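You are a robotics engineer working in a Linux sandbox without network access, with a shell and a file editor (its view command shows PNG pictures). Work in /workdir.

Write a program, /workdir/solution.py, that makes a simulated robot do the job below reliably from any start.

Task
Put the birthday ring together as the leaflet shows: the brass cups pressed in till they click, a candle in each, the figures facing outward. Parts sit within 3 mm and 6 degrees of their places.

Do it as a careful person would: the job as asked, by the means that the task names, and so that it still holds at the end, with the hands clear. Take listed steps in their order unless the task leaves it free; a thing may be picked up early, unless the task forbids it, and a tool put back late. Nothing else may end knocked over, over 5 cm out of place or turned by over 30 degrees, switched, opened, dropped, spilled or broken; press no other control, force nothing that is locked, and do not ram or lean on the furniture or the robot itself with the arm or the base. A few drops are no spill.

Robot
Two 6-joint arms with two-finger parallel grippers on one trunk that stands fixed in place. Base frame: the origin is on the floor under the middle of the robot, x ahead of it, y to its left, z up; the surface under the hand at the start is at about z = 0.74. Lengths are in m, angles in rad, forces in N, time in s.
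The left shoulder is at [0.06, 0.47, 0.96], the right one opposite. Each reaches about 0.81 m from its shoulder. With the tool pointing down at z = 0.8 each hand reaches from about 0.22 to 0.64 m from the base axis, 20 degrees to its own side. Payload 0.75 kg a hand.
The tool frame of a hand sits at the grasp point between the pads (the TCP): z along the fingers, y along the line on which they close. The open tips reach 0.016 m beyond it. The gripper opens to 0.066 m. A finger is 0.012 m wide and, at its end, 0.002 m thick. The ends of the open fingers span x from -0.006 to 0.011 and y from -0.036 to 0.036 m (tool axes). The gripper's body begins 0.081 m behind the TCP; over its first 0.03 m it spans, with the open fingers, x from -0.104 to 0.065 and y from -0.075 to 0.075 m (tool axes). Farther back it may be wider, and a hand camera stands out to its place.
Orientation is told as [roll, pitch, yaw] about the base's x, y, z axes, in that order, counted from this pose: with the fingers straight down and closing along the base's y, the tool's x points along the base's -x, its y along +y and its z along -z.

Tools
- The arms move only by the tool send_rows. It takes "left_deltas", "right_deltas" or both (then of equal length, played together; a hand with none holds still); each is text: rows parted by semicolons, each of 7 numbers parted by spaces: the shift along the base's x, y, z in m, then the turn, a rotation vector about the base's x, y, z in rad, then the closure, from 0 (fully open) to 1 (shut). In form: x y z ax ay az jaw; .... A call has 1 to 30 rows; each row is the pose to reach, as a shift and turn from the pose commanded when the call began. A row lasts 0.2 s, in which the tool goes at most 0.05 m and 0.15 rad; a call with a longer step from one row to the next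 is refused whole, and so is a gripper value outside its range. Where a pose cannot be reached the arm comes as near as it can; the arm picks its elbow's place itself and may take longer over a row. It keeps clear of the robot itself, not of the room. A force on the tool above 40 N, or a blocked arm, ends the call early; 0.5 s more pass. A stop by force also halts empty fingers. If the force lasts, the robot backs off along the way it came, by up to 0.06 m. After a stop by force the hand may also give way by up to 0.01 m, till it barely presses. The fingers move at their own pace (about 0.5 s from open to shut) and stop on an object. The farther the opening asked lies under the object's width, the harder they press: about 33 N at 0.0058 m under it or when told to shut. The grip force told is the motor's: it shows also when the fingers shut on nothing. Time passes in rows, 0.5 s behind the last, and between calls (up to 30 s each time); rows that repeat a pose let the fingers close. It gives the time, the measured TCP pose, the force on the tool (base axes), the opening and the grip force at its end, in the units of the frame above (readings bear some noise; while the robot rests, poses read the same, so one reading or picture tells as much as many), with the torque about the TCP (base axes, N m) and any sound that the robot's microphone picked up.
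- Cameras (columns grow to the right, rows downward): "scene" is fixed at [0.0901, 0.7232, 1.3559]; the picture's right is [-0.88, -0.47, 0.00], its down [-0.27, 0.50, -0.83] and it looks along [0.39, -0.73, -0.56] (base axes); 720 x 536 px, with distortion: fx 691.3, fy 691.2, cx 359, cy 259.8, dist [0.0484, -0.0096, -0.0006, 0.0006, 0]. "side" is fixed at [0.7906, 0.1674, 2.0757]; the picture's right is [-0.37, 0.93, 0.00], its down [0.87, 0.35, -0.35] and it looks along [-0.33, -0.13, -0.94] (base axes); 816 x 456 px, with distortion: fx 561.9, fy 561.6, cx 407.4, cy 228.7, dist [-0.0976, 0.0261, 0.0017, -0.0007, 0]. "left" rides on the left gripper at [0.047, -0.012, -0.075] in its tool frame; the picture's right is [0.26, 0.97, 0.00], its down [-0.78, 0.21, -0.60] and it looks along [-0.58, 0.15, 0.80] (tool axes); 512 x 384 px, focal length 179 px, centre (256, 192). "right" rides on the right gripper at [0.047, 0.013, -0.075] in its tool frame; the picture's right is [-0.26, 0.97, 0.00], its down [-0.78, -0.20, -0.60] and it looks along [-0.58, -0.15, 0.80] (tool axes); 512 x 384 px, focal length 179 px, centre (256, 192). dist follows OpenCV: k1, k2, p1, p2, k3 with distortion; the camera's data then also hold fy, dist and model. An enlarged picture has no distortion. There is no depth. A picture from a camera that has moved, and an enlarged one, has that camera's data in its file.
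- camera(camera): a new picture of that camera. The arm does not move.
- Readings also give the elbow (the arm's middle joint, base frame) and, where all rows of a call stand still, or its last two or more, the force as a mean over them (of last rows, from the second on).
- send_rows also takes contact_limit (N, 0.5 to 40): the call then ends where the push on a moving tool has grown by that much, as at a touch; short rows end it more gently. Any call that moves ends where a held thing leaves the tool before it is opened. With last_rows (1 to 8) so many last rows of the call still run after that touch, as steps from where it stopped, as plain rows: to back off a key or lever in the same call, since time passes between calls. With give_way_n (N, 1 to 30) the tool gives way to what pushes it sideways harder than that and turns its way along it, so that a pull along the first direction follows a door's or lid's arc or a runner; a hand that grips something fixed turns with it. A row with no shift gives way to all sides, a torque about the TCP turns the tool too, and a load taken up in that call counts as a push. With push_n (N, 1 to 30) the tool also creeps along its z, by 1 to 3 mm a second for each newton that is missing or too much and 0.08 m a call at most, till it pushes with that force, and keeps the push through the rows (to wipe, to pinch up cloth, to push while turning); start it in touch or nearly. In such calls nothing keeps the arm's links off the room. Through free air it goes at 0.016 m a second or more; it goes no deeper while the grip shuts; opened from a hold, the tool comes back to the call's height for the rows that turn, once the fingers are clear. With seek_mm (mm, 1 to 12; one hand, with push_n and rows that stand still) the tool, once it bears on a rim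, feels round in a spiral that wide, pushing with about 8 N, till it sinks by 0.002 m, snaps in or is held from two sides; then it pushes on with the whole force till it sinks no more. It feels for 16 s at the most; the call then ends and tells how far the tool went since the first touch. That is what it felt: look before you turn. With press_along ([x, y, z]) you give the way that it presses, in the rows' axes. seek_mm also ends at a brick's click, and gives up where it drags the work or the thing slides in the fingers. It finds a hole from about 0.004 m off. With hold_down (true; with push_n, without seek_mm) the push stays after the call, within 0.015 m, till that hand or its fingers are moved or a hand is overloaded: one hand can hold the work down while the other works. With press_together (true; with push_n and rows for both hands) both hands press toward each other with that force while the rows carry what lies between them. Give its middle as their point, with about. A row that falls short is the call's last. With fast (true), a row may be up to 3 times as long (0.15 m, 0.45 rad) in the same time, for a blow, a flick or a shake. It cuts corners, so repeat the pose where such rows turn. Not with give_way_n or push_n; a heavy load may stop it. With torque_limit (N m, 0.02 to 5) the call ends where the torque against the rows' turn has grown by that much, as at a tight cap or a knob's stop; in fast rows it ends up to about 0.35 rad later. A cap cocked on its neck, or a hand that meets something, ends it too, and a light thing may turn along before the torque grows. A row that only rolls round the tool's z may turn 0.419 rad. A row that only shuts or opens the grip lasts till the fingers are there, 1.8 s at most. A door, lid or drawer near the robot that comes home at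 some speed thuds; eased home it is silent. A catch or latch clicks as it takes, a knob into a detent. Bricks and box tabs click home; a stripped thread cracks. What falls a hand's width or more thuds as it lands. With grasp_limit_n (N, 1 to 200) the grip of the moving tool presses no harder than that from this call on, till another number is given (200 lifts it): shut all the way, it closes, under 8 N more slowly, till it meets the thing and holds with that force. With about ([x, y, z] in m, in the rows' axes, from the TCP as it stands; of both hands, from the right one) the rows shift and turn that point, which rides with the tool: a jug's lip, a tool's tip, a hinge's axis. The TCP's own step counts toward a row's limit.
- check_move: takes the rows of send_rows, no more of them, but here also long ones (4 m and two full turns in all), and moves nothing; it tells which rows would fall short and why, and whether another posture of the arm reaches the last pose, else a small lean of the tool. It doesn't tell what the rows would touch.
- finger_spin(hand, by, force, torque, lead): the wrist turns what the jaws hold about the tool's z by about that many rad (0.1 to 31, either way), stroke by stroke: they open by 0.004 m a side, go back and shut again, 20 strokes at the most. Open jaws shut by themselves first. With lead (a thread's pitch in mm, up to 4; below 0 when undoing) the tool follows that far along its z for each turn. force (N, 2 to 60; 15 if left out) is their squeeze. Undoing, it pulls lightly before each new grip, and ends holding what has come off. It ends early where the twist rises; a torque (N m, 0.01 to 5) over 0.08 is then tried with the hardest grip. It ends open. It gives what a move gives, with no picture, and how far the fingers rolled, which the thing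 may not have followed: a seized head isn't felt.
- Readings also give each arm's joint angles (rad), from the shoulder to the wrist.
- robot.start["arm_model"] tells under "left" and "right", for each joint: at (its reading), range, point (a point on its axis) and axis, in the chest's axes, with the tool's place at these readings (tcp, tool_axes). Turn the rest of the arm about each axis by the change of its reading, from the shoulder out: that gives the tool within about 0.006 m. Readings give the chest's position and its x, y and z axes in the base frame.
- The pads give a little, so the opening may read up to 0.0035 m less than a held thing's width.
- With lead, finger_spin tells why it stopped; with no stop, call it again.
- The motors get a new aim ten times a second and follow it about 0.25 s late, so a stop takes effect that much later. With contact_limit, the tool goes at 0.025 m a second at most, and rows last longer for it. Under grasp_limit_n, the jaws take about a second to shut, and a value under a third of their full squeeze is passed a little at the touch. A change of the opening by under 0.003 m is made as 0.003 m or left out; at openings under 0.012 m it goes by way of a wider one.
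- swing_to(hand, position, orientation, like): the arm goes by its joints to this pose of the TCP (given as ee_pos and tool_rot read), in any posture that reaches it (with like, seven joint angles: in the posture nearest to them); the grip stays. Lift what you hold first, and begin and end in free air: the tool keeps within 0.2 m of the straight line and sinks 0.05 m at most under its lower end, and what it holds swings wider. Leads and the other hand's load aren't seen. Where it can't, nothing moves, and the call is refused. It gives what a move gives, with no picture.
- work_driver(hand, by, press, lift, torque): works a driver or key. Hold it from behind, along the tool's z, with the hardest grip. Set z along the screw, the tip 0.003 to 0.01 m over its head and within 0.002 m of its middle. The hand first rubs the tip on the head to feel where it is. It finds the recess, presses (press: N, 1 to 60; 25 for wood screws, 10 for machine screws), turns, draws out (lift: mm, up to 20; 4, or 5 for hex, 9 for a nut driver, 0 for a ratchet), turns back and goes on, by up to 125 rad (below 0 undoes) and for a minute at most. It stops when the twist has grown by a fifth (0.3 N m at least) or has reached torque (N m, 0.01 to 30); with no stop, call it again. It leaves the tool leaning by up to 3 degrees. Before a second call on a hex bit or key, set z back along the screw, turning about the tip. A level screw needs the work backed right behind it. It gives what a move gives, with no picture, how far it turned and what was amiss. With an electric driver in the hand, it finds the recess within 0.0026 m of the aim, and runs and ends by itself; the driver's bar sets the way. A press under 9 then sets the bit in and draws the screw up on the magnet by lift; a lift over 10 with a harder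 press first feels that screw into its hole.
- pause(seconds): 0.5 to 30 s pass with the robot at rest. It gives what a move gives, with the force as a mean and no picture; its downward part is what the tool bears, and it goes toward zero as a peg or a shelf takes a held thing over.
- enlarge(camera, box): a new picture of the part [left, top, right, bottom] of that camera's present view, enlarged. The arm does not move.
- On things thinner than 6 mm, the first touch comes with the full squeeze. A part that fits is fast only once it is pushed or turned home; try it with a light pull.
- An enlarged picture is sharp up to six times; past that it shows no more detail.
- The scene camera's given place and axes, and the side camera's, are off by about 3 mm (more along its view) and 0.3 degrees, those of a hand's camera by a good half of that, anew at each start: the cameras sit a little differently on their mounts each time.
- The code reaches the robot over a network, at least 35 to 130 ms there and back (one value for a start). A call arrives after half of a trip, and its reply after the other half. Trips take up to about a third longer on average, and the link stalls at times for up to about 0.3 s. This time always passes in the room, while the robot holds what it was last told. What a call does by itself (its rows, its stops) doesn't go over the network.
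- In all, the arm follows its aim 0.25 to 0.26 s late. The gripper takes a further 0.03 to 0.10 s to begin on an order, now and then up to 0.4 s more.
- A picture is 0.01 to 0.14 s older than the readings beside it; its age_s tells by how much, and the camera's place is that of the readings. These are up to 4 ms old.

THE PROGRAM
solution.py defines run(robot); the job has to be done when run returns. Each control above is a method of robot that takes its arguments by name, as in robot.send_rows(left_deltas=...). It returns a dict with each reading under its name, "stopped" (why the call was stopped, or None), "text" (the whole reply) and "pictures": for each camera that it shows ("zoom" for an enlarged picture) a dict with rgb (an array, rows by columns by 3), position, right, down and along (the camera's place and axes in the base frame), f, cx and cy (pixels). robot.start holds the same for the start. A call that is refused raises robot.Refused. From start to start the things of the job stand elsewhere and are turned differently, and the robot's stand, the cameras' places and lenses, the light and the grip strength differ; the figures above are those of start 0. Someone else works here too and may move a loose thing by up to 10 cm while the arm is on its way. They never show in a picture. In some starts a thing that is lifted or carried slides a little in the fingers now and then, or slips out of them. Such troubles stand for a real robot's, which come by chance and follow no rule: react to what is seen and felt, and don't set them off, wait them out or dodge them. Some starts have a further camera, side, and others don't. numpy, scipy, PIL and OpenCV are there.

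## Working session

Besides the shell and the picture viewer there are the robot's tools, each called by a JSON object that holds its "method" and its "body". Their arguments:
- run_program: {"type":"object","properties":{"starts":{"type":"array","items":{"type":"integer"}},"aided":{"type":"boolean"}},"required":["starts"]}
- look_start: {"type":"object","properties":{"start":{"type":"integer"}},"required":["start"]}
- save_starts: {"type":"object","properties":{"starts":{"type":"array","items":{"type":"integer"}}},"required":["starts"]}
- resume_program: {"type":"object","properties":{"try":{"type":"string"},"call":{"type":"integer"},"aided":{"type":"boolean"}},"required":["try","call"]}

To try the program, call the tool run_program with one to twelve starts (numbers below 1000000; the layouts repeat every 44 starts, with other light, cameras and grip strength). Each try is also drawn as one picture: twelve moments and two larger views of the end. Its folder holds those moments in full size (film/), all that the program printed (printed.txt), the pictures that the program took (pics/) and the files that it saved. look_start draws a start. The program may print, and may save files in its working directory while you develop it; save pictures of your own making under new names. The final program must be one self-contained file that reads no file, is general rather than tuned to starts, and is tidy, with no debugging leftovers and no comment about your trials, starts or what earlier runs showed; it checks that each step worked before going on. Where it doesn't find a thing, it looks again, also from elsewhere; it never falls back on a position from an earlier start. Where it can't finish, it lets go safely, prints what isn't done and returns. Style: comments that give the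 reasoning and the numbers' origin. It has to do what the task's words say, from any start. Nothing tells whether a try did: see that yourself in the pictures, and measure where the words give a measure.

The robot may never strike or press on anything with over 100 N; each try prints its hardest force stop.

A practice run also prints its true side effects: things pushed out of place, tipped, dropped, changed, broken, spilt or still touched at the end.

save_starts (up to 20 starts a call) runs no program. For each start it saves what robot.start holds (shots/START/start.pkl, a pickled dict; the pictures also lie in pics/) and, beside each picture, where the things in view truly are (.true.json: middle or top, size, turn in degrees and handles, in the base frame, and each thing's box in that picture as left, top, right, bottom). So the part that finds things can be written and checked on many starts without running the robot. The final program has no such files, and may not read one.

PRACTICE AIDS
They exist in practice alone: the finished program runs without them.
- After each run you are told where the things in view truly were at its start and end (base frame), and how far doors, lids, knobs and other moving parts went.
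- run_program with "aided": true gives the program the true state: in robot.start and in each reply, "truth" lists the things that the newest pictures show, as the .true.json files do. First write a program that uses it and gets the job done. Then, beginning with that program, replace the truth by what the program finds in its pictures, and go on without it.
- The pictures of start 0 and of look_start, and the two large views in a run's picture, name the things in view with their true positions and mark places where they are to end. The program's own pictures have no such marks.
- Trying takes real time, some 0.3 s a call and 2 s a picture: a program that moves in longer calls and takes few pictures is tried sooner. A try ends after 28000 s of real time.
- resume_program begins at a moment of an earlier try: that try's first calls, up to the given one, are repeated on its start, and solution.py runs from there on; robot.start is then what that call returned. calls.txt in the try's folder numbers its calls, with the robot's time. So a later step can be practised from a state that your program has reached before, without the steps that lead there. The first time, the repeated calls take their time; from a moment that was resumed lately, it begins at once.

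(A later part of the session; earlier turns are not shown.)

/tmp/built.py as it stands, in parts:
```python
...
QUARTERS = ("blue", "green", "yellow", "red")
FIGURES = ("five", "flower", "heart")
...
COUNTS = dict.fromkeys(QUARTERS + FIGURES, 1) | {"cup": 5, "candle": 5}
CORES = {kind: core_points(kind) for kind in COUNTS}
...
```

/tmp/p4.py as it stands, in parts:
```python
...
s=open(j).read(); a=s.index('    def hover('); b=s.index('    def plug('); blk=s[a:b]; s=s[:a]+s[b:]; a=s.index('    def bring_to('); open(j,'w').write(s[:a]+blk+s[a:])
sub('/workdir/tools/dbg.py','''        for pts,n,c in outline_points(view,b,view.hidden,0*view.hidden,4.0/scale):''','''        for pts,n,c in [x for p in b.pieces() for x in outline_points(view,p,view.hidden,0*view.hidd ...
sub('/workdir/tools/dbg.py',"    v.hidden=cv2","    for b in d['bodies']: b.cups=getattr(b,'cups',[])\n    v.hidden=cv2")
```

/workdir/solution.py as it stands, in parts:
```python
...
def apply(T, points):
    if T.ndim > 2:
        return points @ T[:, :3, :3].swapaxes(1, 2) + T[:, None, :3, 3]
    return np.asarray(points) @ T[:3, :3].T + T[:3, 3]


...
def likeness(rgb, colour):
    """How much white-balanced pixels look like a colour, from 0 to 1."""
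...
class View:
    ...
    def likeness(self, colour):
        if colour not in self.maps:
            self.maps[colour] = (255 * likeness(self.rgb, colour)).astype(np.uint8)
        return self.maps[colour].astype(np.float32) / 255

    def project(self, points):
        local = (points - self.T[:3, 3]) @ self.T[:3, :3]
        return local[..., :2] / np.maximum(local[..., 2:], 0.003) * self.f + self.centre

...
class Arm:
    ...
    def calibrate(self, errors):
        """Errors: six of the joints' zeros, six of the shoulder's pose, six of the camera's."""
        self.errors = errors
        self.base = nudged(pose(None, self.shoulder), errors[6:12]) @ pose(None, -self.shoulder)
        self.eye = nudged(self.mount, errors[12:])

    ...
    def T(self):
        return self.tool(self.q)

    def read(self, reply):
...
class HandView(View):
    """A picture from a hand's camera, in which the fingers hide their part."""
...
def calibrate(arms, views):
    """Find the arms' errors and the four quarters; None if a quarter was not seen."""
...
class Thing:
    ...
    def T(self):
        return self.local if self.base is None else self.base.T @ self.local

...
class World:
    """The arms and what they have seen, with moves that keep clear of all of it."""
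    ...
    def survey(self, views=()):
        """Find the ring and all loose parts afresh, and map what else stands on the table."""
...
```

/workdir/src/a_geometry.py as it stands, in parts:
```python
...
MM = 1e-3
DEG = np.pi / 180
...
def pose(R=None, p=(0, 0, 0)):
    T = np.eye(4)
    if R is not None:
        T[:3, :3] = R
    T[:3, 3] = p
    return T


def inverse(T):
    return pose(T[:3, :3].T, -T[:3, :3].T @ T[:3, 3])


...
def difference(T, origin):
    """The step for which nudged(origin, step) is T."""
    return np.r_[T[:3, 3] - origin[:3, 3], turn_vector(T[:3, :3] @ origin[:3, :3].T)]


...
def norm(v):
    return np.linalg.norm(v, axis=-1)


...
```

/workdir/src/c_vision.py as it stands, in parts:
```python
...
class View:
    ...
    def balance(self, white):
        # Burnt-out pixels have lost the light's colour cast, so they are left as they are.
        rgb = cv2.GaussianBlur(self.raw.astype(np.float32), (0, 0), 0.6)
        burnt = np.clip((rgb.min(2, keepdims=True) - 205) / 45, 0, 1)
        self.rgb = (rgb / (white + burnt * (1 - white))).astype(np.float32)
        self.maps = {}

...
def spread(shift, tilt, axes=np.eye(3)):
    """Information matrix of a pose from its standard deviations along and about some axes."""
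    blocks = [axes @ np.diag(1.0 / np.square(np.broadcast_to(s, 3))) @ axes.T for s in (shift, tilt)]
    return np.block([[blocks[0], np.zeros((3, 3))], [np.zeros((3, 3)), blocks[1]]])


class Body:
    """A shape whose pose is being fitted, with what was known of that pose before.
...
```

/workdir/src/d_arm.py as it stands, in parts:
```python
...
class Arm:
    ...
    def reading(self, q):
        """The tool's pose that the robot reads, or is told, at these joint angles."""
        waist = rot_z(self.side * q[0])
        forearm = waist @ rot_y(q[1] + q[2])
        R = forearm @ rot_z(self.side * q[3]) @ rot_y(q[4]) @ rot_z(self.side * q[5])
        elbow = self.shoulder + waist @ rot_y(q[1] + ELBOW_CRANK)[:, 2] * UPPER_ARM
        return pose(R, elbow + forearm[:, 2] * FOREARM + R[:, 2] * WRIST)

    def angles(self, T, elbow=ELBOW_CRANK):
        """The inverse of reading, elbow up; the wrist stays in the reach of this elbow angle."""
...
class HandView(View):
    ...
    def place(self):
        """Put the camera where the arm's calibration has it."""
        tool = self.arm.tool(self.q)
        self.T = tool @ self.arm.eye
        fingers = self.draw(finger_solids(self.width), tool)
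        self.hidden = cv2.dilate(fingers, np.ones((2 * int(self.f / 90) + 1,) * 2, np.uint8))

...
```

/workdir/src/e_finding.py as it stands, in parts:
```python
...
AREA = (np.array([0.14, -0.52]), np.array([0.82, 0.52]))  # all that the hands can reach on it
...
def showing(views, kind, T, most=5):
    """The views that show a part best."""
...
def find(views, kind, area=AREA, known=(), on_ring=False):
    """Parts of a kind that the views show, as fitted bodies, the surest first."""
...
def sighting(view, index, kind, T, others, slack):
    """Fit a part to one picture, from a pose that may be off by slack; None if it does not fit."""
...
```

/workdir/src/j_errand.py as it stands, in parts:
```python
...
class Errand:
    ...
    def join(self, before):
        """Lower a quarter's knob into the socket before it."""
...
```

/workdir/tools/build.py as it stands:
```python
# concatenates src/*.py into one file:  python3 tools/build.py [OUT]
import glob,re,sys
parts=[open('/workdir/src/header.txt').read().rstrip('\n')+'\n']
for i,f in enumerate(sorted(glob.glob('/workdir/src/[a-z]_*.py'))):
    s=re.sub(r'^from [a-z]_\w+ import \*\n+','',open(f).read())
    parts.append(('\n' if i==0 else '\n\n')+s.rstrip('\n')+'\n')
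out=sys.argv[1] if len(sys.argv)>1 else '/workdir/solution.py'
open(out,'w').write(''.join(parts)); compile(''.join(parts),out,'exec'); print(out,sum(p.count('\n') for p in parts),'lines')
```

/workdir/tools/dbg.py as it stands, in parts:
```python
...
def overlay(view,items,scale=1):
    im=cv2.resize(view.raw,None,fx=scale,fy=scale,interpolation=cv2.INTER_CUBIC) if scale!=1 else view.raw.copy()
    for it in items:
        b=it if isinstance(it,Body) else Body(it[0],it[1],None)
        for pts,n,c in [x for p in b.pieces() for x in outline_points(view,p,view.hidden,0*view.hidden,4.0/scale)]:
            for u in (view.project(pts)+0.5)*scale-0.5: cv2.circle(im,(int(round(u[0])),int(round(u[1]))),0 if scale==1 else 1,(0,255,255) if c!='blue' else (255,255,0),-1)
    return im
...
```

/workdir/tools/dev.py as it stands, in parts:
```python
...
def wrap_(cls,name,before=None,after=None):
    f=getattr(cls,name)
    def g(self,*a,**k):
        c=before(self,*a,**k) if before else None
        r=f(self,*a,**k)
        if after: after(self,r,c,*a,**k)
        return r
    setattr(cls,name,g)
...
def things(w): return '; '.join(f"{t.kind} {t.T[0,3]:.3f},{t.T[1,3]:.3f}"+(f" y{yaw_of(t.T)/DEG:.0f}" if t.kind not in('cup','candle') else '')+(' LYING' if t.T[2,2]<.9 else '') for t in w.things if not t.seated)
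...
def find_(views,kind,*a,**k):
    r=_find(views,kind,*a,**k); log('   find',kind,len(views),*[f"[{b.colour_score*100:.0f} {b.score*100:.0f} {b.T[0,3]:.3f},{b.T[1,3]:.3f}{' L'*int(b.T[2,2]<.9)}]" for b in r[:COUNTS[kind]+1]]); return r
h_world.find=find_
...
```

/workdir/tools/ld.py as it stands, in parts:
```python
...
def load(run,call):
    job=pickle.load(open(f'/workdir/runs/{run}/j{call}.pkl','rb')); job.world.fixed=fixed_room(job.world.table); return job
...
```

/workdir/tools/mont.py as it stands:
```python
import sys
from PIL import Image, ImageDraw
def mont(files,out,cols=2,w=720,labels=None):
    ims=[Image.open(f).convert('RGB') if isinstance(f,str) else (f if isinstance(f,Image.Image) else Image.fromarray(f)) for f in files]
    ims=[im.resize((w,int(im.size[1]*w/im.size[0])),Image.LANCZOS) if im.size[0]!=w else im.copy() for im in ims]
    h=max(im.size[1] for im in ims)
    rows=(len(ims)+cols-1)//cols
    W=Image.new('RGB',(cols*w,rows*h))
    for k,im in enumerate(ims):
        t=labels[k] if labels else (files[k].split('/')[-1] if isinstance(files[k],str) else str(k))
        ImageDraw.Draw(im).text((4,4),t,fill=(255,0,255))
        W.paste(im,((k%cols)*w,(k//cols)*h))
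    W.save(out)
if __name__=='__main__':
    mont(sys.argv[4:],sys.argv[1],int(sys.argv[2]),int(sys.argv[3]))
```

View /tmp/ends.png

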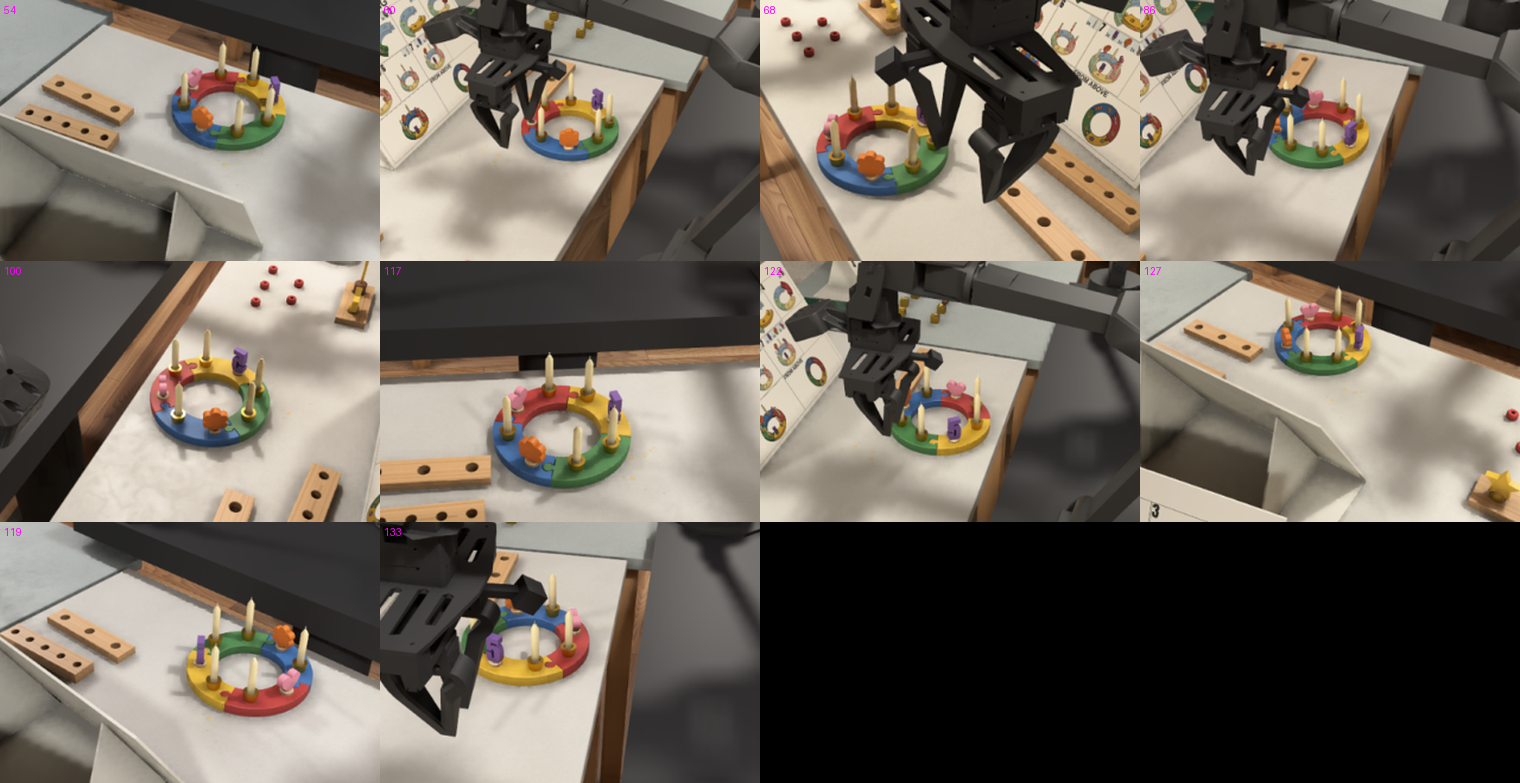

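```bash
cd /workdir && grep -h "find candle" runs/044_start42/log.txt | cut -c1-220; echo; for d in runs/04[234]_start* runs/03[6-9]_start*; do [ -f $d/log.txt ] && echo "$(basename $d) $(grep -m1 'find candle' $d/log.txt | grep -o '\[[0-9]* [0-9]*' | tr -d '[' | tr ' ' '/' | tr '\n' ' ')"; done 2>/dev/null | head -50; awk '{print $1,$2,$4}' runs/050_start86/calls.txt | awk 'NR>1 && $2-p>12{print "gap at call",$1,$2,$2-p} {p=$2}'
```

```text
   find candle 18 [99 92 0.538,-0.172] [98 92 0.551,-0.249] [99 86 0.545,-0.211] [99 79 0.563,-0.326] [99 75 0.558,-0.288] [56 28 0.537,-0.208]

042_start18 99/96 99/93 99/92 98/75 98/68 50/29 
042_start19 99/99 98/97 99/95 99/88 98/83 53/22 
042_start20 99/96 99/96 99/92 99/90 99/90 60/24 
042_start21 99/71 99/70 99/69 99/57 99/57 62/56 
042_start22 99/97 99/81 99/80 99/78 98/75 72/56 
042_start23 99/96 98/93 97/90 98/87 97/85 59/17 
042_start24 99/99 99/99 99/98 99/97 99/96 55/47 
042_start25 99/99 99/98 99/97 99/94 99/92 53/60 
043_start26 98/99 97/97 99/94 97/93 99/83 54/33 
043_start27 99/97 99/94 97/94 97/93 99/87 54/28 
043_start28 97/99 98/98 99/87 96/85 98/83 48/38 
043_start29 99/100 99/99 99/96 99/94 99/85 52/26 
043_start30 98/97 98/93 99/91 99/89 99/88 66/56 
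043_start31 99/86 99/79 99/75 99/74 98/74 67/22 
043_start32 99/95 99/94 99/91 99/86 99/86 53/55 
043_start33 99/96 99/92 98/90 99/83 99/76 50/21 
043_start34 99/88 99/86 97/85 99/80 99/76 76/50 
044_start35 99/95 99/94 99/93 99/93 99/81 48/31 
044_start36 99/100 99/99 99/96 99/95 98/83 50/22 
044_start37 99/97 99/95 99/90 98/90 99/87 79/72 
044_start38 99/96 99/96 99/91 99/90 99/80 45/36 
044_start39 99/98 99/97 99/96 99/96 99/90 48/31 
044_start40 99/99 99/99 99/98 99/99 99/97 81/98 
044_start41 98/96 98/75 98/73 99/70 97/71 47/39 
044_start42 99/92 98/92 99/86 99/79 99/75 56/28 
044_start43 99/99 99/98 99/95 99/93 99/93 65/57 
036_start10 99/98 99/91 99/87 99/83 97/82 50/33 
036_start11 98/99 99/96 99/92 99/91 99/89 48/45 
036_start12 99/82 99/76 99/73 99/73 99/58 54/21 
036_start13 99/99 99/97 99/97 99/96 99/94 46/39 
036_start14 99/93 98/79 99/76 99/74 99/70 56/29 
036_start15 99/97 99/80 98/79 98/79 99/78 60/20 
036_start16 98/83 97/72 99/68 99/67 99/66 55/24 
036_start17 99/99 99/98 99/98 98/98 99/96 52/36 
037_start17 
038_start12 
039_start12 
gap at call 65 121.6 21.1
gap at call 127 245.9 30.9
gap at call 641 1007.7 16.1
```

View /workdir/runs/050_start86/film.png

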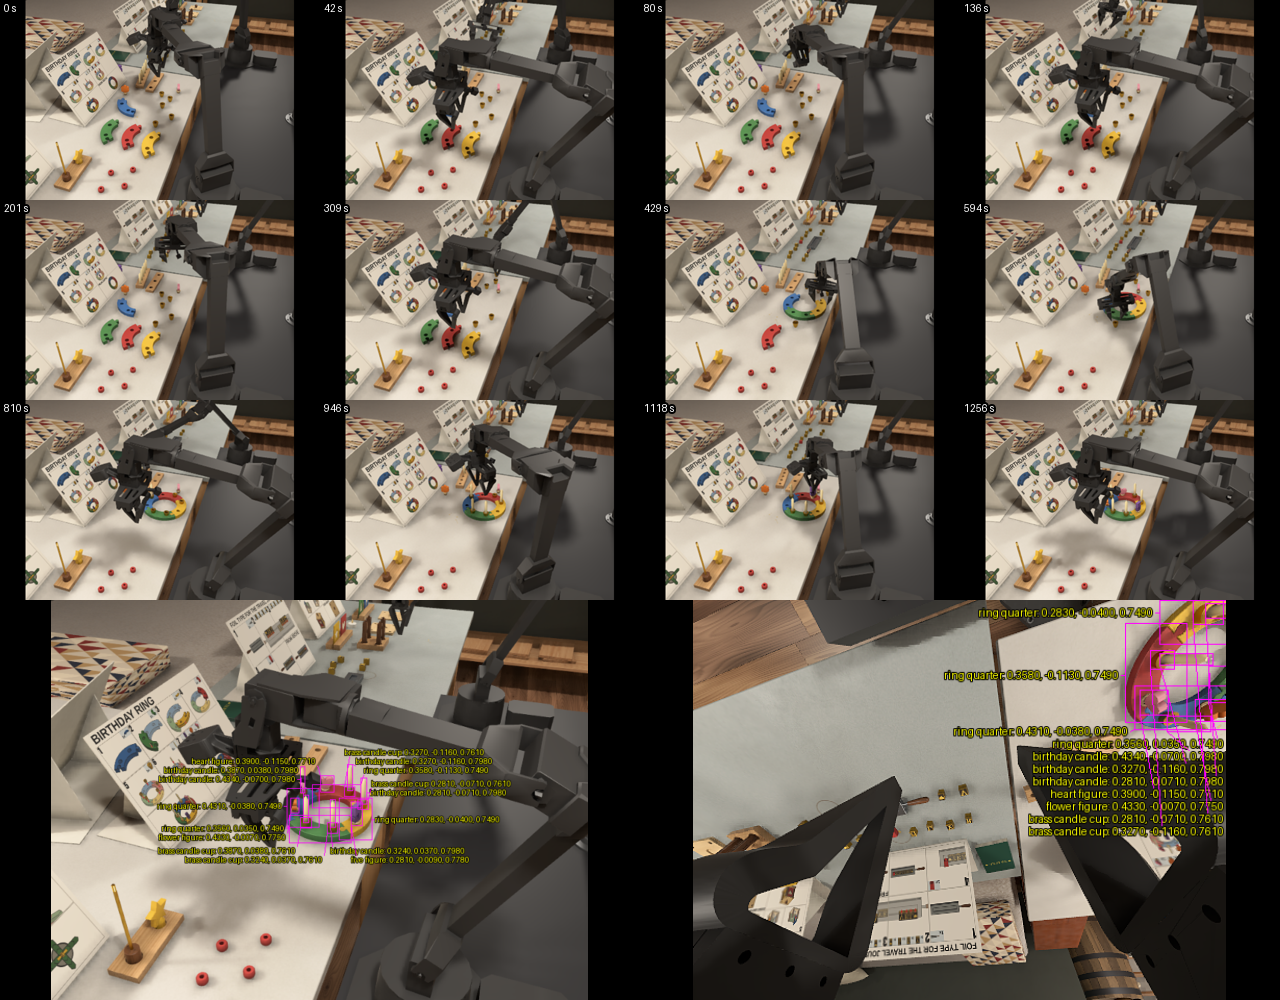

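```bash
cd /workdir && cat > tools/surv.py <<'EOF'
# runs only the first tour and survey, and keeps the views
import sys; sys.path[:0]=['/workdir/tools']
import dev, pickle, cv2
from dev import *
def main(robot):
    def before(w,views=()):
        keep=[(v.arm.name,v.q,v.width,v.f,v.centre,cv2.imencode('.png',v.raw)[1]) for v in views]
        pickle.dump((keep,{a.name:(a.errors,a.white) for a in w.arms},{k:v for k,v in robot.start.items() if k!='text'}),open('views.pkl','wb'))
    wrap_(World,'survey',before)
    dev.main(robot,None,0,66)
def loadviews(run):
    keep,cal,start=pickle.load(open(f'/workdir/runs/{run}/views.pkl','rb'))
    class R: pass
    r=R(); r.start=start; w=World(r); views=[]
    for a in w.arms: a.calibrate(cal[a.name][0]); a.white=cal[a.name][1]
    for name,q,width,f,c,png in keep:
        a=w.arms[name=='left']; a.q,a.width=q,width
        views.append(HandView(a,dict(right=[1,0,0],down=[0,1,0],along=[0,0,1],position=[0,0,0],f=f,cx=c[0]+.5,cy=c[1]+.5,rgb=cv2.imdecode(png,1))))
    return w,views,start
EOF
printf "import sys; sys.path[:0]=['/workdir/tools']\nimport surv\ndef run(robot): surv.main(robot)\n" > solution.py
```

```text
(no output)
```

{"method": "run_program", "body": {"starts": [86,60,21], "aided": true}}

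```text
start 86: the program ran to its end; ended at 137 s after 66 calls; force stops 0; side effects: none; picture: runs/051_start86/film.png
truly, at the start (base frame, m): ring quarter middle [0.527, 0.035, 0.749], turned -37.0 degrees; ring quarter middle [0.529, 0.208, 0.749], turned -78.0 degrees; ring quarter middle [0.334, 0.227, 0.749], turned -85.0 degrees; ring quarter middle [0.428, 0.209, 0.749], turned -86.0 degrees; birthday candle middle [0.534, -0.174, 0.785], turned -171.0 degrees; birthday candle middle [0.541, -0.212, 0.785], turned -171.0 degrees; birthday candle middle [0.547, -0.251, 0.785], turned -171.0 degrees; birthday candle middle [0.553, -0.289, 0.785], turned -171.0 degrees; birthday candle middle [0.559, -0.328, 0.785], turned -171.0 degrees; heart figure middle [0.324, -0.182, 0.764], turned 106.0 degrees; flower figure middle [0.58, -0.08, 0.768], turned -163.0 degrees; five figure middle [0.691, -0.258, 0.771], turned 165.0 degrees; brass candle cup middle [0.351, 0.108, 0.752], turned 111.0 degrees; brass candle cup middle [0.298, 0.039, 0.752], turned 103.0 degrees; brass candle cup middle [0.396, -0.122, 0.752], turned -131.0 degrees; brass candle cup middle [0.364, -0.032, 0.752], turned -117.0 degrees
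truly, at the end (base frame, m): ring quarter middle [0.527, 0.035, 0.749], turned -37.0 degrees; ring quarter middle [0.529, 0.208, 0.749], turned -78.0 degrees; ring quarter middle [0.334, 0.227, 0.749], turned -85.0 degrees; ring quarter middle [0.428, 0.209, 0.749], turned -86.0 degrees; birthday candle middle [0.534, -0.174, 0.785], turned -171.0 degrees; birthday candle middle [0.541, -0.212, 0.785], turned -171.0 degrees; birthday candle middle [0.547, -0.251, 0.785], turned -171.0 degrees; birthday candle middle [0.553, -0.289, 0.785], turned -171.0 degrees; birthday candle middle [0.559, -0.328, 0.785], turned -171.0 degrees; heart figure middle [0.324, -0.182, 0.764], turned 106.0 degrees; flower figure middle [0.58, -0.08, 0.768], turned -163.0 degrees; five figure middle [0.691, -0.258, 0.771], turned 165.0 degrees; brass candle cup middle [0.351, 0.108, 0.752], turned 111.0 degrees; brass candle cup middle [0.298, 0.039, 0.752], turned 103.0 degrees; brass candle cup middle [0.396, -0.122, 0.752], turned -131.0 degrees; brass candle cup middle [0.364, -0.032, 0.752], turned -117.0 degrees

start 60: the program ran to its end; ended at 132 s after 66 calls; force stops 0; side effects: none; picture: runs/051_start60/film.png
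truly, at the start (base frame, m): ring quarter middle [0.497, 0.093, 0.749], turned 168.0 degrees; ring quarter middle [0.605, 0.295, 0.749], turned 92.0 degrees; ring quarter middle [0.368, 0.278, 0.749], turned -93.0 degrees; ring quarter middle [0.489, 0.314, 0.749], turned -74.0 degrees; birthday candle middle [0.621, -0.106, 0.785], turned 175.0 degrees; birthday candle middle [0.617, -0.145, 0.785], turned 175.0 degrees; birthday candle middle [0.614, -0.184, 0.785], turned 175.0 degrees; birthday candle middle [0.611, -0.223, 0.785], turned 175.0 degrees; birthday candle middle [0.608, -0.262, 0.785], turned 175.0 degrees; heart figure middle [0.424, -0.008, 0.764], turned 151.0 degrees; flower figure middle [0.346, -0.19, 0.768], turned 134.0 degrees; five figure middle [0.534, -0.018, 0.771], turned 42.0 degrees; brass candle cup middle [0.356, 0.038, 0.752], turned 2.0 degrees; brass candle cup middle [0.483, 0.201, 0.752], turned -103.0 degrees; brass candle cup middle [0.406, -0.264, 0.752], turned 160.0 degrees; brass candle cup middle [0.308, -0.25, 0.752], turned 127.0 degrees
truly, at the end (base frame, m): ring quarter middle [0.497, 0.093, 0.749], turned 168.0 degrees; ring quarter middle [0.605, 0.295, 0.749], turned 92.0 degrees; ring quarter middle [0.368, 0.278, 0.749], turned -93.0 degrees; ring quarter middle [0.489, 0.314, 0.749], turned -74.0 degrees; birthday candle middle [0.621, -0.106, 0.785], turned 175.0 degrees; birthday candle middle [0.617, -0.145, 0.785], turned 175.0 degrees; birthday candle middle [0.614, -0.184, 0.785], turned 175.0 degrees; birthday candle middle [0.611, -0.223, 0.785], turned 175.0 degrees; birthday candle middle [0.608, -0.262, 0.785], turned 175.0 degrees; heart figure middle [0.424, -0.008, 0.764], turned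 151.0 degrees; flower figure middle [0.346, -0.19, 0.768], turned 134.0 degrees; five figure middle [0.534, -0.018, 0.771], turned 42.0 degrees; brass candle cup middle [0.356, 0.038, 0.752], turned 2.0 degrees; brass candle cup middle [0.483, 0.201, 0.752], turned -103.0 degrees; brass candle cup middle [0.406, -0.264, 0.752], turned 160.0 degrees; brass candle cup middle [0.308, -0.25, 0.752], turned 127.0 degrees

start 21: the program ran to its end; ended at 138 s after 66 calls; force stops 0; side effects: none; picture: runs/051_start21/film.png
truly, at the start (base frame, m): ring quarter middle [0.494, -0.05, 0.749], turned -72.0 degrees; ring quarter middle [0.656, 0.22, 0.749], turned -21.0 degrees; ring quarter middle [0.39, 0.195, 0.749], turned -81.0 degrees; ring quarter middle [0.501, 0.205, 0.749], turned -87.0 degrees; birthday candle middle [0.637, -0.206, 0.785], turned 177.0 degrees; birthday candle middle [0.635, -0.245, 0.785], turned 177.0 degrees; birthday candle middle [0.633, -0.284, 0.785], turned 177.0 degrees; birthday candle middle [0.631, -0.323, 0.785], turned 177.0 degrees; birthday candle middle [0.629, -0.362, 0.785], turned 177.0 degrees; heart figure middle [0.454, -0.17, 0.764], turned 19.0 degrees; flower figure middle [0.568, -0.182, 0.768], turned 30.0 degrees; five figure middle [0.389, -0.001, 0.771], turned -90.0 degrees; brass candle cup middle [0.335, -0.094, 0.752], turned 79.0 degrees; brass candle cup middle [0.404, -0.287, 0.752], turned 65.0 degrees; brass candle cup middle [0.456, -0.275, 0.752], turned -141.0 degrees; brass candle cup middle [0.35, -0.254, 0.752], turned -171.0 degrees
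truly, at the end (base frame, m): ring quarter middle [0.494, -0.05, 0.749], turned -72.0 degrees; ring quarter middle [0.656, 0.22, 0.749], turned -21.0 degrees; ring quarter middle [0.39, 0.195, 0.749], turned -81.0 degrees; ring quarter middle [0.501, 0.205, 0.749], turned -87.0 degrees; birthday candle middle [0.637, -0.206, 0.785], turned 177.0 degrees; birthday candle middle [0.635, -0.245, 0.785], turned 177.0 degrees; birthday candle middle [0.633, -0.284, 0.785], turned 177.0 degrees; birthday candle middle [0.631, -0.323, 0.785], turned 177.0 degrees; birthday candle middle [0.629, -0.362, 0.785], turned 177.0 degrees; heart figure middle [0.454, -0.17, 0.764], turned 19.0 degrees; flower figure middle [0.568, -0.182, 0.768], turned 30.0 degrees; five figure middle [0.389, -0.001, 0.771], turned -90.0 degrees; brass candle cup middle [0.335, -0.094, 0.752], turned 79.0 degrees; brass candle cup middle [0.404, -0.287, 0.752], turned 65.0 degrees; brass candle cup middle [0.456, -0.275, 0.752], turned -141.0 degrees; brass candle cup middle [0.35, -0.254, 0.752], turned -171.0 degrees
```

```bash
cd /workdir && cp keep/solution_050.py solution.py; for s in 86 60 21; do grep "find\|SURVEY" runs/051_start$s/log.txt | cut -c1-230; done; mkdir -p /tmp/w && cd /tmp/w && cat > t6.py <<'EOF'
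import sys; sys.path[:0]=['/workdir/tools']
from surv import *
from mont import mont
from dbg import overlay
from PIL import Image
run=sys.argv[1]; w,views,start=loadviews(run)
print([a.white for a in w.arms])
import e_finding
r=e_finding.find(views,'candle')
b=r[int(sys.argv[2])]; print(b.T[:3,3],b.score,b.colour_score)
ims=[];labs=[]
for v in showing(views,'candle',b.T):
    px=v.project(apply(b.T,[0,0,.04])); im=overlay(v,[b])
    for x in (v.raw,im): ims.append(Image.fromarray(x).crop((int(px[0]-90),int(px[1]-90),int(px[0]+90),int(px[1]+90))))
    ims.append(Image.fromarray((v.likeness('wax')*255).astype(np.uint8)).convert('RGB').crop((int(px[0]-90),int(px[1]-90),int(px[0]+90),int(px[1]+90))))
    labs+=[v.arm.name]*3
o=[ims[3*i+k] for k in range(3) for i in range(len(ims)//3)]
mont(o,'/tmp/c.png',len(ims)//3,270,['']*len(o))
EOF
rm -f /tmp/c.png; python3 t6.py 051_start86 4
```

```text
   find blue 18 [99 99 0.536,0.042] [52 35 0.475,0.058]
   find green 18 [99 98 0.541,0.209] [55 29 0.528,0.145]
   find yellow 18 [98 97 0.347,0.227] [65 33 0.329,0.166]
   find red 18 [99 97 0.441,0.210] [54 41 0.413,0.266]
   find five 18 [99 83 0.694,-0.258]
   find flower 18 [98 82 0.583,-0.081] [52 19 0.549,0.464]
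   find heart 18 [99 84 0.328,-0.182]
   find cup 18 [99 97 0.400,-0.122] [98 95 0.348,-0.095] [92 89 0.368,-0.033] [87 89 0.355,0.107] [89 84 0.302,0.039] [94 58 0.604,-0.505]
   find candle 18 [99 88 0.538,-0.174] [99 88 0.555,-0.289] [99 87 0.561,-0.327] [99 83 0.545,-0.213] [98 75 0.549,-0.251] [57 23 0.618,-0.223 L]
SURVEY blue 0.536,0.042 y-37; green 0.541,0.209 y-78; yellow 0.347,0.227 y-85; red 0.441,0.210 y-86; five 0.694,-0.258 y164; flower 0.583,-0.081 y19; heart 0.328,-0.182 y105; cup 0.400,-0.122; cup 0.348,-0.095; cup 0.368,-0.033; c
   find blue 18 [99 96 0.498,0.087] [55 24 0.441,0.129]
   find green 18 [99 98 0.598,0.297] [55 27 0.625,0.361]
   find yellow 18 [67 90 0.379,0.279]
   find red 18 [99 99 0.499,0.318] [50 29 0.472,0.376]
   find five 18 [99 84 0.537,-0.015] [48 12 0.529,-0.007 L]
   find flower 18 [99 74 0.349,-0.188] [49 33 0.594,0.509]
   find heart 18 [97 88 0.427,-0.006]
   find cup 18 [98 91 0.410,-0.262] [97 85 0.367,-0.043] [93 82 0.311,-0.247] [93 81 0.359,0.040] [92 79 0.485,0.203] [98 66 0.670,-0.466 L]
   find candle 18 [97 96 0.621,-0.142] [99 92 0.625,-0.103] [96 87 0.612,-0.259] [97 87 0.614,-0.221] [97 85 0.618,-0.182] [66 19 0.593,0.531 L]
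SURVEY blue 0.498,0.087 y169; green 0.598,0.297 y92; yellow 0.379,0.279 y-92; red 0.499,0.318 y-74; five 0.537,-0.015 y43; flower 0.349,-0.188 y135; heart 0.427,-0.006 y151; cup 0.410,-0.262; cup 0.367,-0.043; cup 0.311,-0.247; cu
   find blue 18 [99 97 0.505,-0.044] [50 33 0.465,0.004]
   find green 18 [99 93 0.661,0.230] [60 26 0.716,0.194]
   find yellow 18 [98 98 0.402,0.199] [56 27 0.382,0.130]
   find red 18 [99 97 0.512,0.207] [50 27 0.500,0.270]
   find five 18 [100 74 0.392,0.001]
   find flower 18 [99 75 0.571,-0.179] [48 18 0.606,0.397 L]
   find heart 18 [99 71 0.457,-0.167]
   find cup 18 [98 98 0.408,-0.286] [99 90 0.460,-0.273] [98 91 0.385,-0.145] [97 87 0.339,-0.092] [90 82 0.353,-0.252] [99 46 0.611,0.360 L]
   find candle 18 [99 97 0.634,-0.360] [99 89 0.636,-0.281] [99 78 0.640,-0.242] [99 74 0.642,-0.204] [99 74 0.636,-0.321] [60 65 0.630,-0.319]
SURVEY blue 0.505,-0.044 y-71; green 0.661,0.230 y-20; yellow 0.402,0.199 y-81; red 0.512,0.207 y-87; five 0.392,0.001 y90; flower 0.571,-0.179 y29; heart 0.457,-0.167 y19; cup 0.408,-0.286; cup 0.460,-0.273; cup 0.385,-0.145; cup
[array([1.1, 1. , 0.9], dtype=float32), array([1.1, 1. , 0.9], dtype=float32)]
[ 0.5 -0.3  0.7] 0.7549668874172185 0.9832875643144577
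```

View /tmp/c.png

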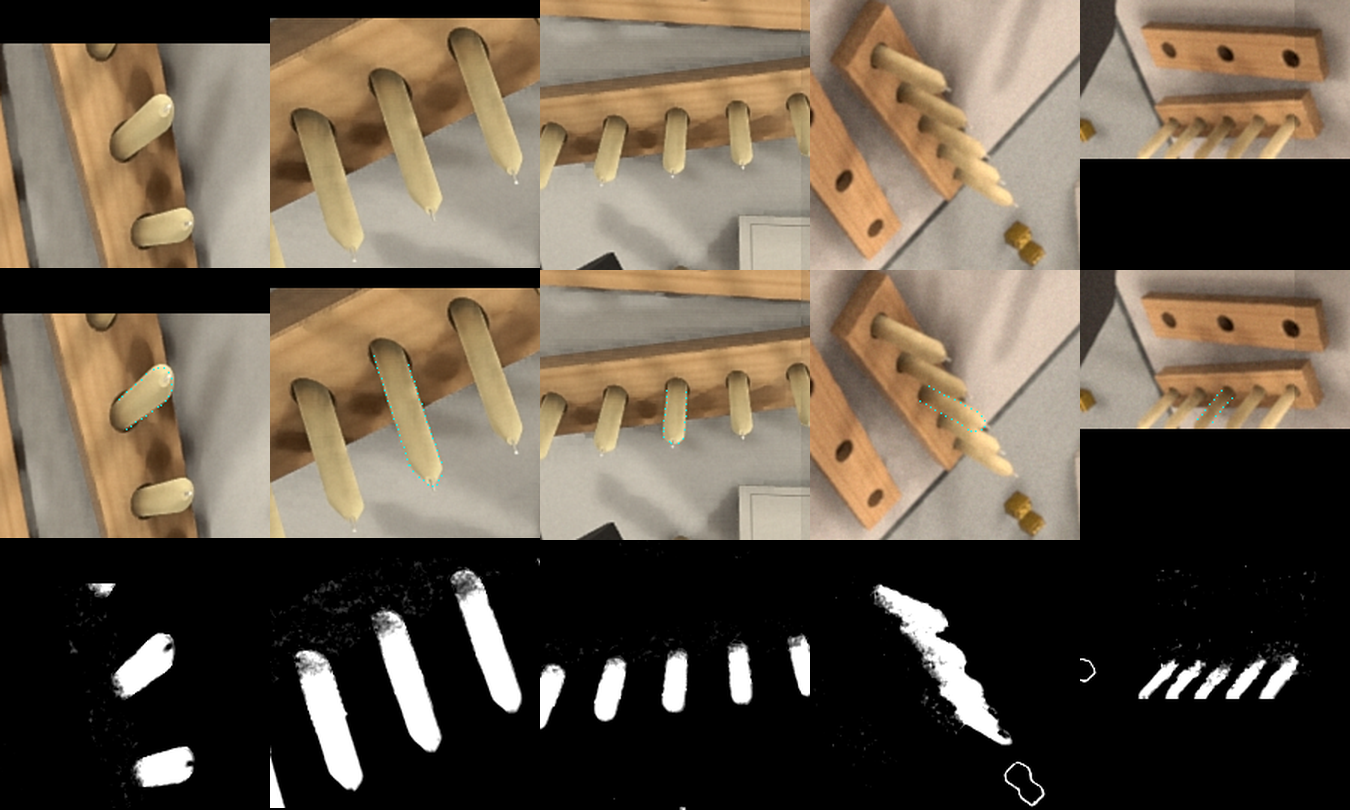

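```bash
cd /tmp/w && cat > /workdir/tools/repics.py <<'EOF'
# rebuilds the tours of an unaided try from its saved pictures
import sys,glob,json; sys.path[:0]=['/workdir/tools']
from surv import *
from PIL import Image
def zooms(run):
    out=[]
    for j in sorted(glob.glob(f'/workdir/runs/{run}/pics/*zoom*.json'),key=lambda j:int(j.split('/')[-1].split('_')[0])):
        d=json.load(open(j)); d['file']=j[:-4]+'png'; d['T']=pose(np.c_[d['right'],d['down'],d['along']],d['position']); out.append(d)
    return out
def tours(run,like,count):
    w,ref,start=loadviews(like); z0=zooms(like); z=zooms(run); views=[]
    for i in range(18*count):
        r=ref[i%18]; a=r.arm; d=z[2*i]; R0=a.reading(r.q); T0=z0[2*(i%18)]['T']
        u,_,vt=np.linalg.svd((d['T']@inverse(T0)@R0)[:3,:3]); T=d['T']@inverse(T0)@R0; T[:3,:3]=u@vt
        a.q,a.width=a.angles(T),r.width
        rgb=np.hstack([np.array(Image.open(x['file']).convert('RGB')) for x in z[2*i:2*i+2]])
        views.append(HandView(a,dict(d,rgb=rgb)))
    return w,views
EOF
cat > t7.py <<'EOF'
import sys; sys.path[:0]=['/workdir/tools']
from repics import *
import e_finding
w,views=tours('050_start86','051_start86',2)
for a in w.arms: a.calibrate(np.zeros(18))
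parts=calibrate(w.arms,views[:18])
for v in views: v.place()
for vs in (views[:18],views):
  known=[]
  for kind in QUARTERS+FIGURES+('cup','candle'):
    r=e_finding.find(vs,kind,AREA,known); known+=[(kind,b.T) for b in r[:COUNTS[kind]]]
    if kind in ('cup','candle'): print(kind,*[f"[{b.colour_score*100:.0f} {b.score*100:.0f} {b.T[0,3]:.3f},{b.T[1,3]:.3f}{' L'*int(b.T[2,2]<.9)}]" for b in r[:COUNTS[kind]+2]])
EOF
python3 t7.py
```

```text
cup [98 96 0.399,-0.121] [99 95 0.348,-0.095] [93 87 0.368,-0.032] [87 90 0.355,0.108] [89 86 0.302,0.039] [95 60 0.617,-0.500 L] [91 48 0.507,-0.489]
candle [99 90 0.539,-0.174] [99 85 0.560,-0.327] [99 84 0.554,-0.289] [98 84 0.545,-0.213] [98 73 0.549,-0.251] [55 23 0.530,-0.210 L] [63 19 0.552,-0.319 L]
cup [96 96 0.348,-0.095] [96 96 0.400,-0.122] [92 93 0.368,-0.032] [86 98 0.355,0.108] [84 70 0.302,0.039] [97 53 0.609,-0.510 L] [91 46 0.495,-0.493 L]
candle [99 99 0.537,-0.174] [98 97 0.543,-0.212] [100 94 0.563,-0.327] [99 94 0.548,-0.250] [100 90 0.554,-0.289] [52 24 0.530,-0.209 L] [59 15 0.614,-0.378 L]
```

```bash
cd /tmp/w && python3 - <<'EOF'
import ast,collections
t=ast.parse(open('/workdir/keep/solution_050.py').read()); c=collections.Counter()
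for n in t.body:
    if isinstance(n,(ast.FunctionDef,ast.ClassDef)): c[n.name]+=1
    elif isinstance(n,ast.Assign):
        for x in n.targets:
            for y in ast.walk(x):
                if isinstance(y,ast.Name): c[y.id]+=1
print('defined twice:',[k for k,v in c.items() if v>1])
EOF
cat > t8.py <<'EOF'
import sys; sys.path[:0]=['/workdir/tools']
from repics import *
import e_finding
w,views=tours('050_start86','051_start86',2)
for a in w.arms: a.calibrate(np.zeros(18))
parts=calibrate(w.arms,views[:18])
for v in views: v.place()
w.tour=lambda: print('second tour') or views[18:]
w.survey(views[:18]); print(things(w))
EOF
python3 t8.py; sed -n '58,70p;120,131p' /workdir/runs/050_start86/calls.txt | tr '\n' ';'; ls /workdir/runs/050_start86/pics | grep png | sed -n '30,46p' | tr '\n' ' '; diff /workdir/runs/050_start86/solution.py /workdir/keep/solution_050.py && echo same
```

```text
defined twice: []
blue 0.536,0.042 y-37; green 0.541,0.210 y-78; yellow 0.347,0.227 y-85; red 0.440,0.210 y-86; five 0.693,-0.258 y165; flower 0.582,-0.081 y17; heart 0.328,-0.181 y105; cup 0.399,-0.121; cup 0.348,-0.095; cup 0.368,-0.032; cup 0.355,0.108; cup 0.302,0.039; candle 0.539,-0.174; candle 0.560,-0.327; candle 0.554,-0.289; candle 0.545,-0.213; candle 0.549,-0.251
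58 90.9 s send_rows;59 91.0 s enlarge;60 91.2 s enlarge;61 96.4 s send_rows;62 96.5 s enlarge;63 96.6 s enlarge;64 100.5 s send_rows;65 121.6 s send_rows;66 121.7 s enlarge;67 121.8 s enlarge;68 127.3 s send_rows;69 128.5 s send_rows;70 128.6 s enlarge;120 205.5 s send_rows;121 205.6 s enlarge;122 205.7 s enlarge;123 210.9 s send_rows;124 211.1 s enlarge;125 211.2 s enlarge;126 215.0 s send_rows;127 245.9 s swing_to;128 251.1 s send_rows;129 251.2 s enlarge;130 253.0 s send_rows;131 254.0 s send_rows;056_zoom.png 060_zoom.png 061_zoom.png 063_zoom.png 064_zoom.png 069_zoom.png 070_zoom.png 073_zoom.png 074_zoom.png 077_zoom.png 078_zoom.png 082_zoom.png 083_zoom.png 087_zoom.png 088_zoom.png 090_zoom.png 091_zoom.png same
```

```bash
cd /tmp/w && nproc && cat > t9.py <<'EOF'
import sys; sys.path[:0]=['/workdir/tools']
from repics import *
import e_finding
seed=int(sys.argv[1]); rng=np.random.default_rng(seed)
w,views=tours('050_start86','051_start86',2)
for a in w.arms: a.calibrate(np.zeros(18)); a.white=np.ones(3,np.float32)
for v in views: v.q=v.q+rng.normal(0,3e-4,6); v.balance(np.ones(3,np.float32)); v.place()
parts=calibrate(w.arms,views[:18])
if parts is None: print('calibration failed'); sys.exit()
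r=e_finding.find(views[:18],'candle'); 
print(seed,*[f"[{b.colour_score*100:.0f} {b.score*100:.0f} {b.T[0,3]:.3f},{b.T[1,3]:.3f}{' L'*int(b.T[2,2]<.9)}]" for b in r[:6]])
EOF
for i in 1 2 3 4 5 6; do OMP_NUM_THREADS=1 python3 t9.py $i & done; wait
python3 - <<'EOF'
import sys; sys.path[:0]=['/workdir/tools']
from repics import *
a=zooms('050_start86'); b=zooms('051_start86')
for i in range(0,36,2): print(i//2, mm(difference(a[i]['T'],b[i]['T'])), a[i].get('age_s'), b[i].get('age_s'))
EOF
```

```text
2
4 [99 91 0.562,-0.327] [99 89 0.556,-0.288] [99 86 0.539,-0.173] [99 84 0.544,-0.212] [97 78 0.550,-0.250] [49 57 0.543,-0.247]
2 [99 83 0.539,-0.175] [99 69 0.554,-0.289] [99 67 0.560,-0.327] [99 60 0.544,-0.212] [97 60 0.550,-0.252] [47 53 0.545,-0.284]
3 [99 90 0.560,-0.326] [98 87 0.543,-0.212] [99 86 0.538,-0.173] [99 85 0.554,-0.288] [98 78 0.549,-0.250] [52 20 0.533,-0.210 L]
5 [99 75 0.539,-0.175] [99 72 0.553,-0.289] [99 69 0.545,-0.214] [99 62 0.561,-0.327] [98 59 0.550,-0.252] [48 59 0.546,-0.286]
1 [99 86 0.539,-0.174] [99 85 0.545,-0.212] [99 81 0.561,-0.327] [99 78 0.555,-0.289] [97 68 0.550,-0.251] [49 58 0.543,-0.248]
6 [99 90 0.539,-0.174] [98 85 0.544,-0.212] [99 83 0.560,-0.327] [99 76 0.555,-0.289] [97 68 0.550,-0.251] [49 60 0.547,-0.284]
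0 [-0.2 -0.1  0.7  0.  -0.1 -0.1] 0.053 0.03
1 [ 0.3  0.3  0.1 -0.5  0.2  0.8] 0.05 0.037
2 [ 0.2  0.6 -0.2  2.2 -3.7 -1.6] 0.056 0.032
3 [ 0.5  0.1 -0.7 -1.7 -6.3  3.1] 0.028 0.034
4 [ 0.7 -0.2 -0.2 -0.5 -1.  -1.7] 0.032 0.042
5 [-0.4 -0.1  0.6 -2.3 -4.2 -0.5] 0.025 0.045
6 [ 0.8  0.3  0.   5.  -0.6 -3. ] 0.043 0.036
7 [ 0.8  0.2  0.1 -2.8  0.9 -3.6] 0.034 0.037
8 [ 0.8  0.4  0.3 -1.4 -1.5 -3.3] 0.03 0.043
9 [ 0.5  0.2 -0.5 -0.4 -0.6  0.1] 0.055 0.032
10 [ 0.5 -0.2  0.3  0.2 -0.7  1.6] 0.049 0.026
11 [ 0.   0.2  0.4 -1.   2.9  3.7] 0.035 0.045
12 [ 0.6  0.3 -1.2  2.2  4.4 -0.4] 0.037 0.027
13 [-0.6 -0.2  0.5  0.5  1.2 -0.3] 0.041 0.041
14 [ 0.3 -0.6  0.5  0.6  3.  -3.8] 0.035 0.032
15 [-0.5  0.2 -0.9 -1.1 -5.  -2. ] 0.029 0.036
16 [ 0.   0.6  0.2  1.   2.6 -0.1] 0.037 0.05
17 [-0.5  0.3 -1.   4.  -6.6 -2.6] 0.046 0.036
```

```bash
cd /tmp/w && cat > t10.py <<'EOF'
import sys; sys.path[:0]=['/workdir/tools']
from repics import *
import e_finding
_adj=e_finding.adjust
def adj(arms,s,parts,c):
    _adj(arms,s,parts,c); print('  n',[sum(x.view.arm is a for x in s) for a in arms],mm(arms[0].errors).round(0).astype(int))
e_finding.adjust=adj
for seed in map(int,sys.argv[1:]):
    rng=np.random.default_rng(seed)
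    w,views=tours('050_start86','051_start86',1)
    for a in w.arms: a.calibrate(np.zeros(18)); a.white=np.ones(3,np.float32)
    for v in views: v.q=v.q+rng.normal(0,3e-4,6); v.balance(np.ones(3,np.float32)); v.place()
    print('seed',seed); parts=calibrate(w.arms,views[:18])
    for kind in ('candle',):
        b=e_finding.find(views,kind)[0]
        print('  per view',[(views.index(v),(lambda s:s and mm(difference(s.T,b.T)[:3]).round(0).tolist())(sighting(v,0,kind,b.T,(),4*MM))) for v in showing(views,kind,b.T,6)])
EOF
OMP_NUM_THREADS=1 python3 t10.py 4 > a.txt & OMP_NUM_THREADS=1 python3 t10.py 2 > b.txt; wait; cat a.txt b.txt
```

```text
seed 4
  n [12, 14] [-15  -3   7  53 -25 -14   0  -2  -2   2  -2  -1   1   2   1   1  -2   0]
  n [16, 15] [-15  -3   7  52 -24 -13   0  -2  -2   3  -1  -1   1   2   1   1  -2   0]
  n [16, 15] [-15  -3   7  52 -24 -13   0  -2  -2   3  -2  -1   1   2   1   1  -2   0]
  per view [(3, [-1.0, 0.0, 1.0]), (1, [-0.0, 1.0, 1.0]), (2, [0.0, 1.0, 1.0]), (8, [-1.0, 0.0, -1.0]), (14, [0.0, 1.0, -1.0]), (15, [-1.0, -1.0, -0.0])]
seed 2
  n [12, 14] [-16  -3   7  56 -26 -15   0  -2  -2   1  -2  -1   1   2   1   2  -2   0]
  n [16, 15] [-16  -4   6  56 -23 -15   0  -2  -2   1  -2  -1   1   2   1   2  -2   0]
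  n [16, 15] [-16  -3   5  56 -23 -15   0  -2  -2   1  -2  -1   1   2   1   2  -2   0]
  per view [(4, [-1.0, 1.0, 1.0]), (2, [-1.0, 1.0, -1.0]), (14, [-1.0, 1.0, -0.0]), (8, [-1.0, 0.0, -0.0]), (15, None), (11, [0.0, -0.0, 1.0])]
```

```bash
cd /tmp/w && cat > t11.py <<'EOF'
import sys,copy; sys.path[:0]=['/workdir/tools']
from repics import *
import e_finding
from c_vision import fit as fit0
out=[]
for run in sys.argv[2:]:
    rng=np.random.default_rng(1)
    w,views=tours(run,'051_start86',1)
    for a in w.arms: a.calibrate(np.zeros(18)); a.white=np.ones(3,np.float32)
    for v in views: v.q=v.q+rng.normal(0,5e-4,6); v.balance(np.ones(3,np.float32)); v.place()
    if not calibrate(w.arms,views): print(run,'no calibration'); continue
    known=[]
    for kind in QUARTERS+FIGURES+('cup','candle'):
        r=e_finding.find(views,kind,AREA,known); r.sort(key=lambda b:-b.score*b.colour_score*(1 if b.T[2,2]>.9 else .6))
        keep=[]
        for b in r:
            if all(norm(apply(b.T,CORES[kind].mean(0))-apply(c.T,CORES[kind].mean(0)))>.015 for c in keep): keep.append(b)
        for i,b in enumerate(keep[:COUNTS[kind]+2]):
            m=c=0
            for v in showing(views,kind,b.T):
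                x=Body(kind,b.T,spread(1*MM,0.5*DEG),b.sunk); fit0([v],[x],None,known,(4,3)); m+=x.matched; c+=x.count
            out.append((run,kind,i<COUNTS[kind],b.T[2,2]>.9,b.colour_score,b.score,m/max(c,12),b.T[:2,3]))
        known+=[(kind,b.T) for b in keep[:COUNTS[kind]]]
pickle.dump(out,open(sys.argv[1],'wb'))
EOF
R=$(cd /workdir/runs; ls -d 050_start* 042_start* 043_start2[6-9] 044_start4[0-3]); A=$(echo "$R" | awk 'NR%2'); B=$(echo "$R" | awk 'NR%2==0')
(OMP_NUM_THREADS=1 python3 t11.py a.pkl $A & OMP_NUM_THREADS=1 python3 t11.py b.pkl $B; wait) 2>&1 | tail; python3 - <<'EOF'
import pickle,numpy as np
o=pickle.load(open('/tmp/w/a.pkl','rb'))+pickle.load(open('/tmp/w/b.pkl','rb'))
for kinds in (('blue','green','yellow','red'),('five','flower','heart'),('cup',),('candle',)):
    for real in (True,False):
        x=np.array([(r[4],r[5],r[6],r[4]*r[5]*(1 if r[3] else .6),r[4]*r[6]*(1 if r[3] else .6)) for r in o if r[1] in kinds and r[2]==real])
        q=(0,5,50) if real else (50,95,100)
        print(kinds[0],'real' if real else 'false',len(x),' | '.join(n+' '+' '.join('%.2f'%v for v in np.percentile(x[:,i],q)) for i,n in enumerate(('col','old','new','bel old','bel new'))))
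EOF
```

```text
blue real 104 col 0.68 0.97 0.99 | old 0.46 0.89 0.98 | new 0.46 0.97 0.99 | bel old 0.33 0.89 0.97 | bel new 0.32 0.95 0.98
blue false 174 col 0.53 0.60 0.63 | old 0.23 0.38 0.42 | new 0.23 0.39 0.43 | bel old 0.12 0.22 0.24 | bel new 0.12 0.21 0.24
five real 78 col 0.95 0.98 0.99 | old 0.49 0.57 0.75 | new 0.64 0.70 0.85 | bel old 0.44 0.51 0.73 | bel new 0.49 0.63 0.84
five false 37 col 0.51 0.67 0.78 | old 0.21 0.30 0.36 | new 0.20 0.30 0.36 | bel old 0.08 0.13 0.14 | bel new 0.08 0.13 0.14
cup real 130 col 0.68 0.88 0.97 | old 0.54 0.69 0.86 | new 0.64 0.79 0.92 | bel old 0.46 0.63 0.81 | bel new 0.48 0.73 0.89
cup false 52 col 0.94 0.99 0.99 | old 0.45 0.62 0.65 | new 0.45 0.63 0.66 | bel old 0.33 0.49 0.56 | bel new 0.33 0.49 0.54
candle real 130 col 0.96 0.97 0.99 | old 0.53 0.68 0.87 | new 0.51 0.78 0.94 | bel old 0.53 0.67 0.85 | bel new 0.50 0.78 0.92
candle false 52 col 0.53 0.73 0.84 | old 0.23 0.39 0.41 | new 0.23 0.40 0.45 | bel old 0.12 0.17 0.20 | bel new 0.11 0.18 0.22
```

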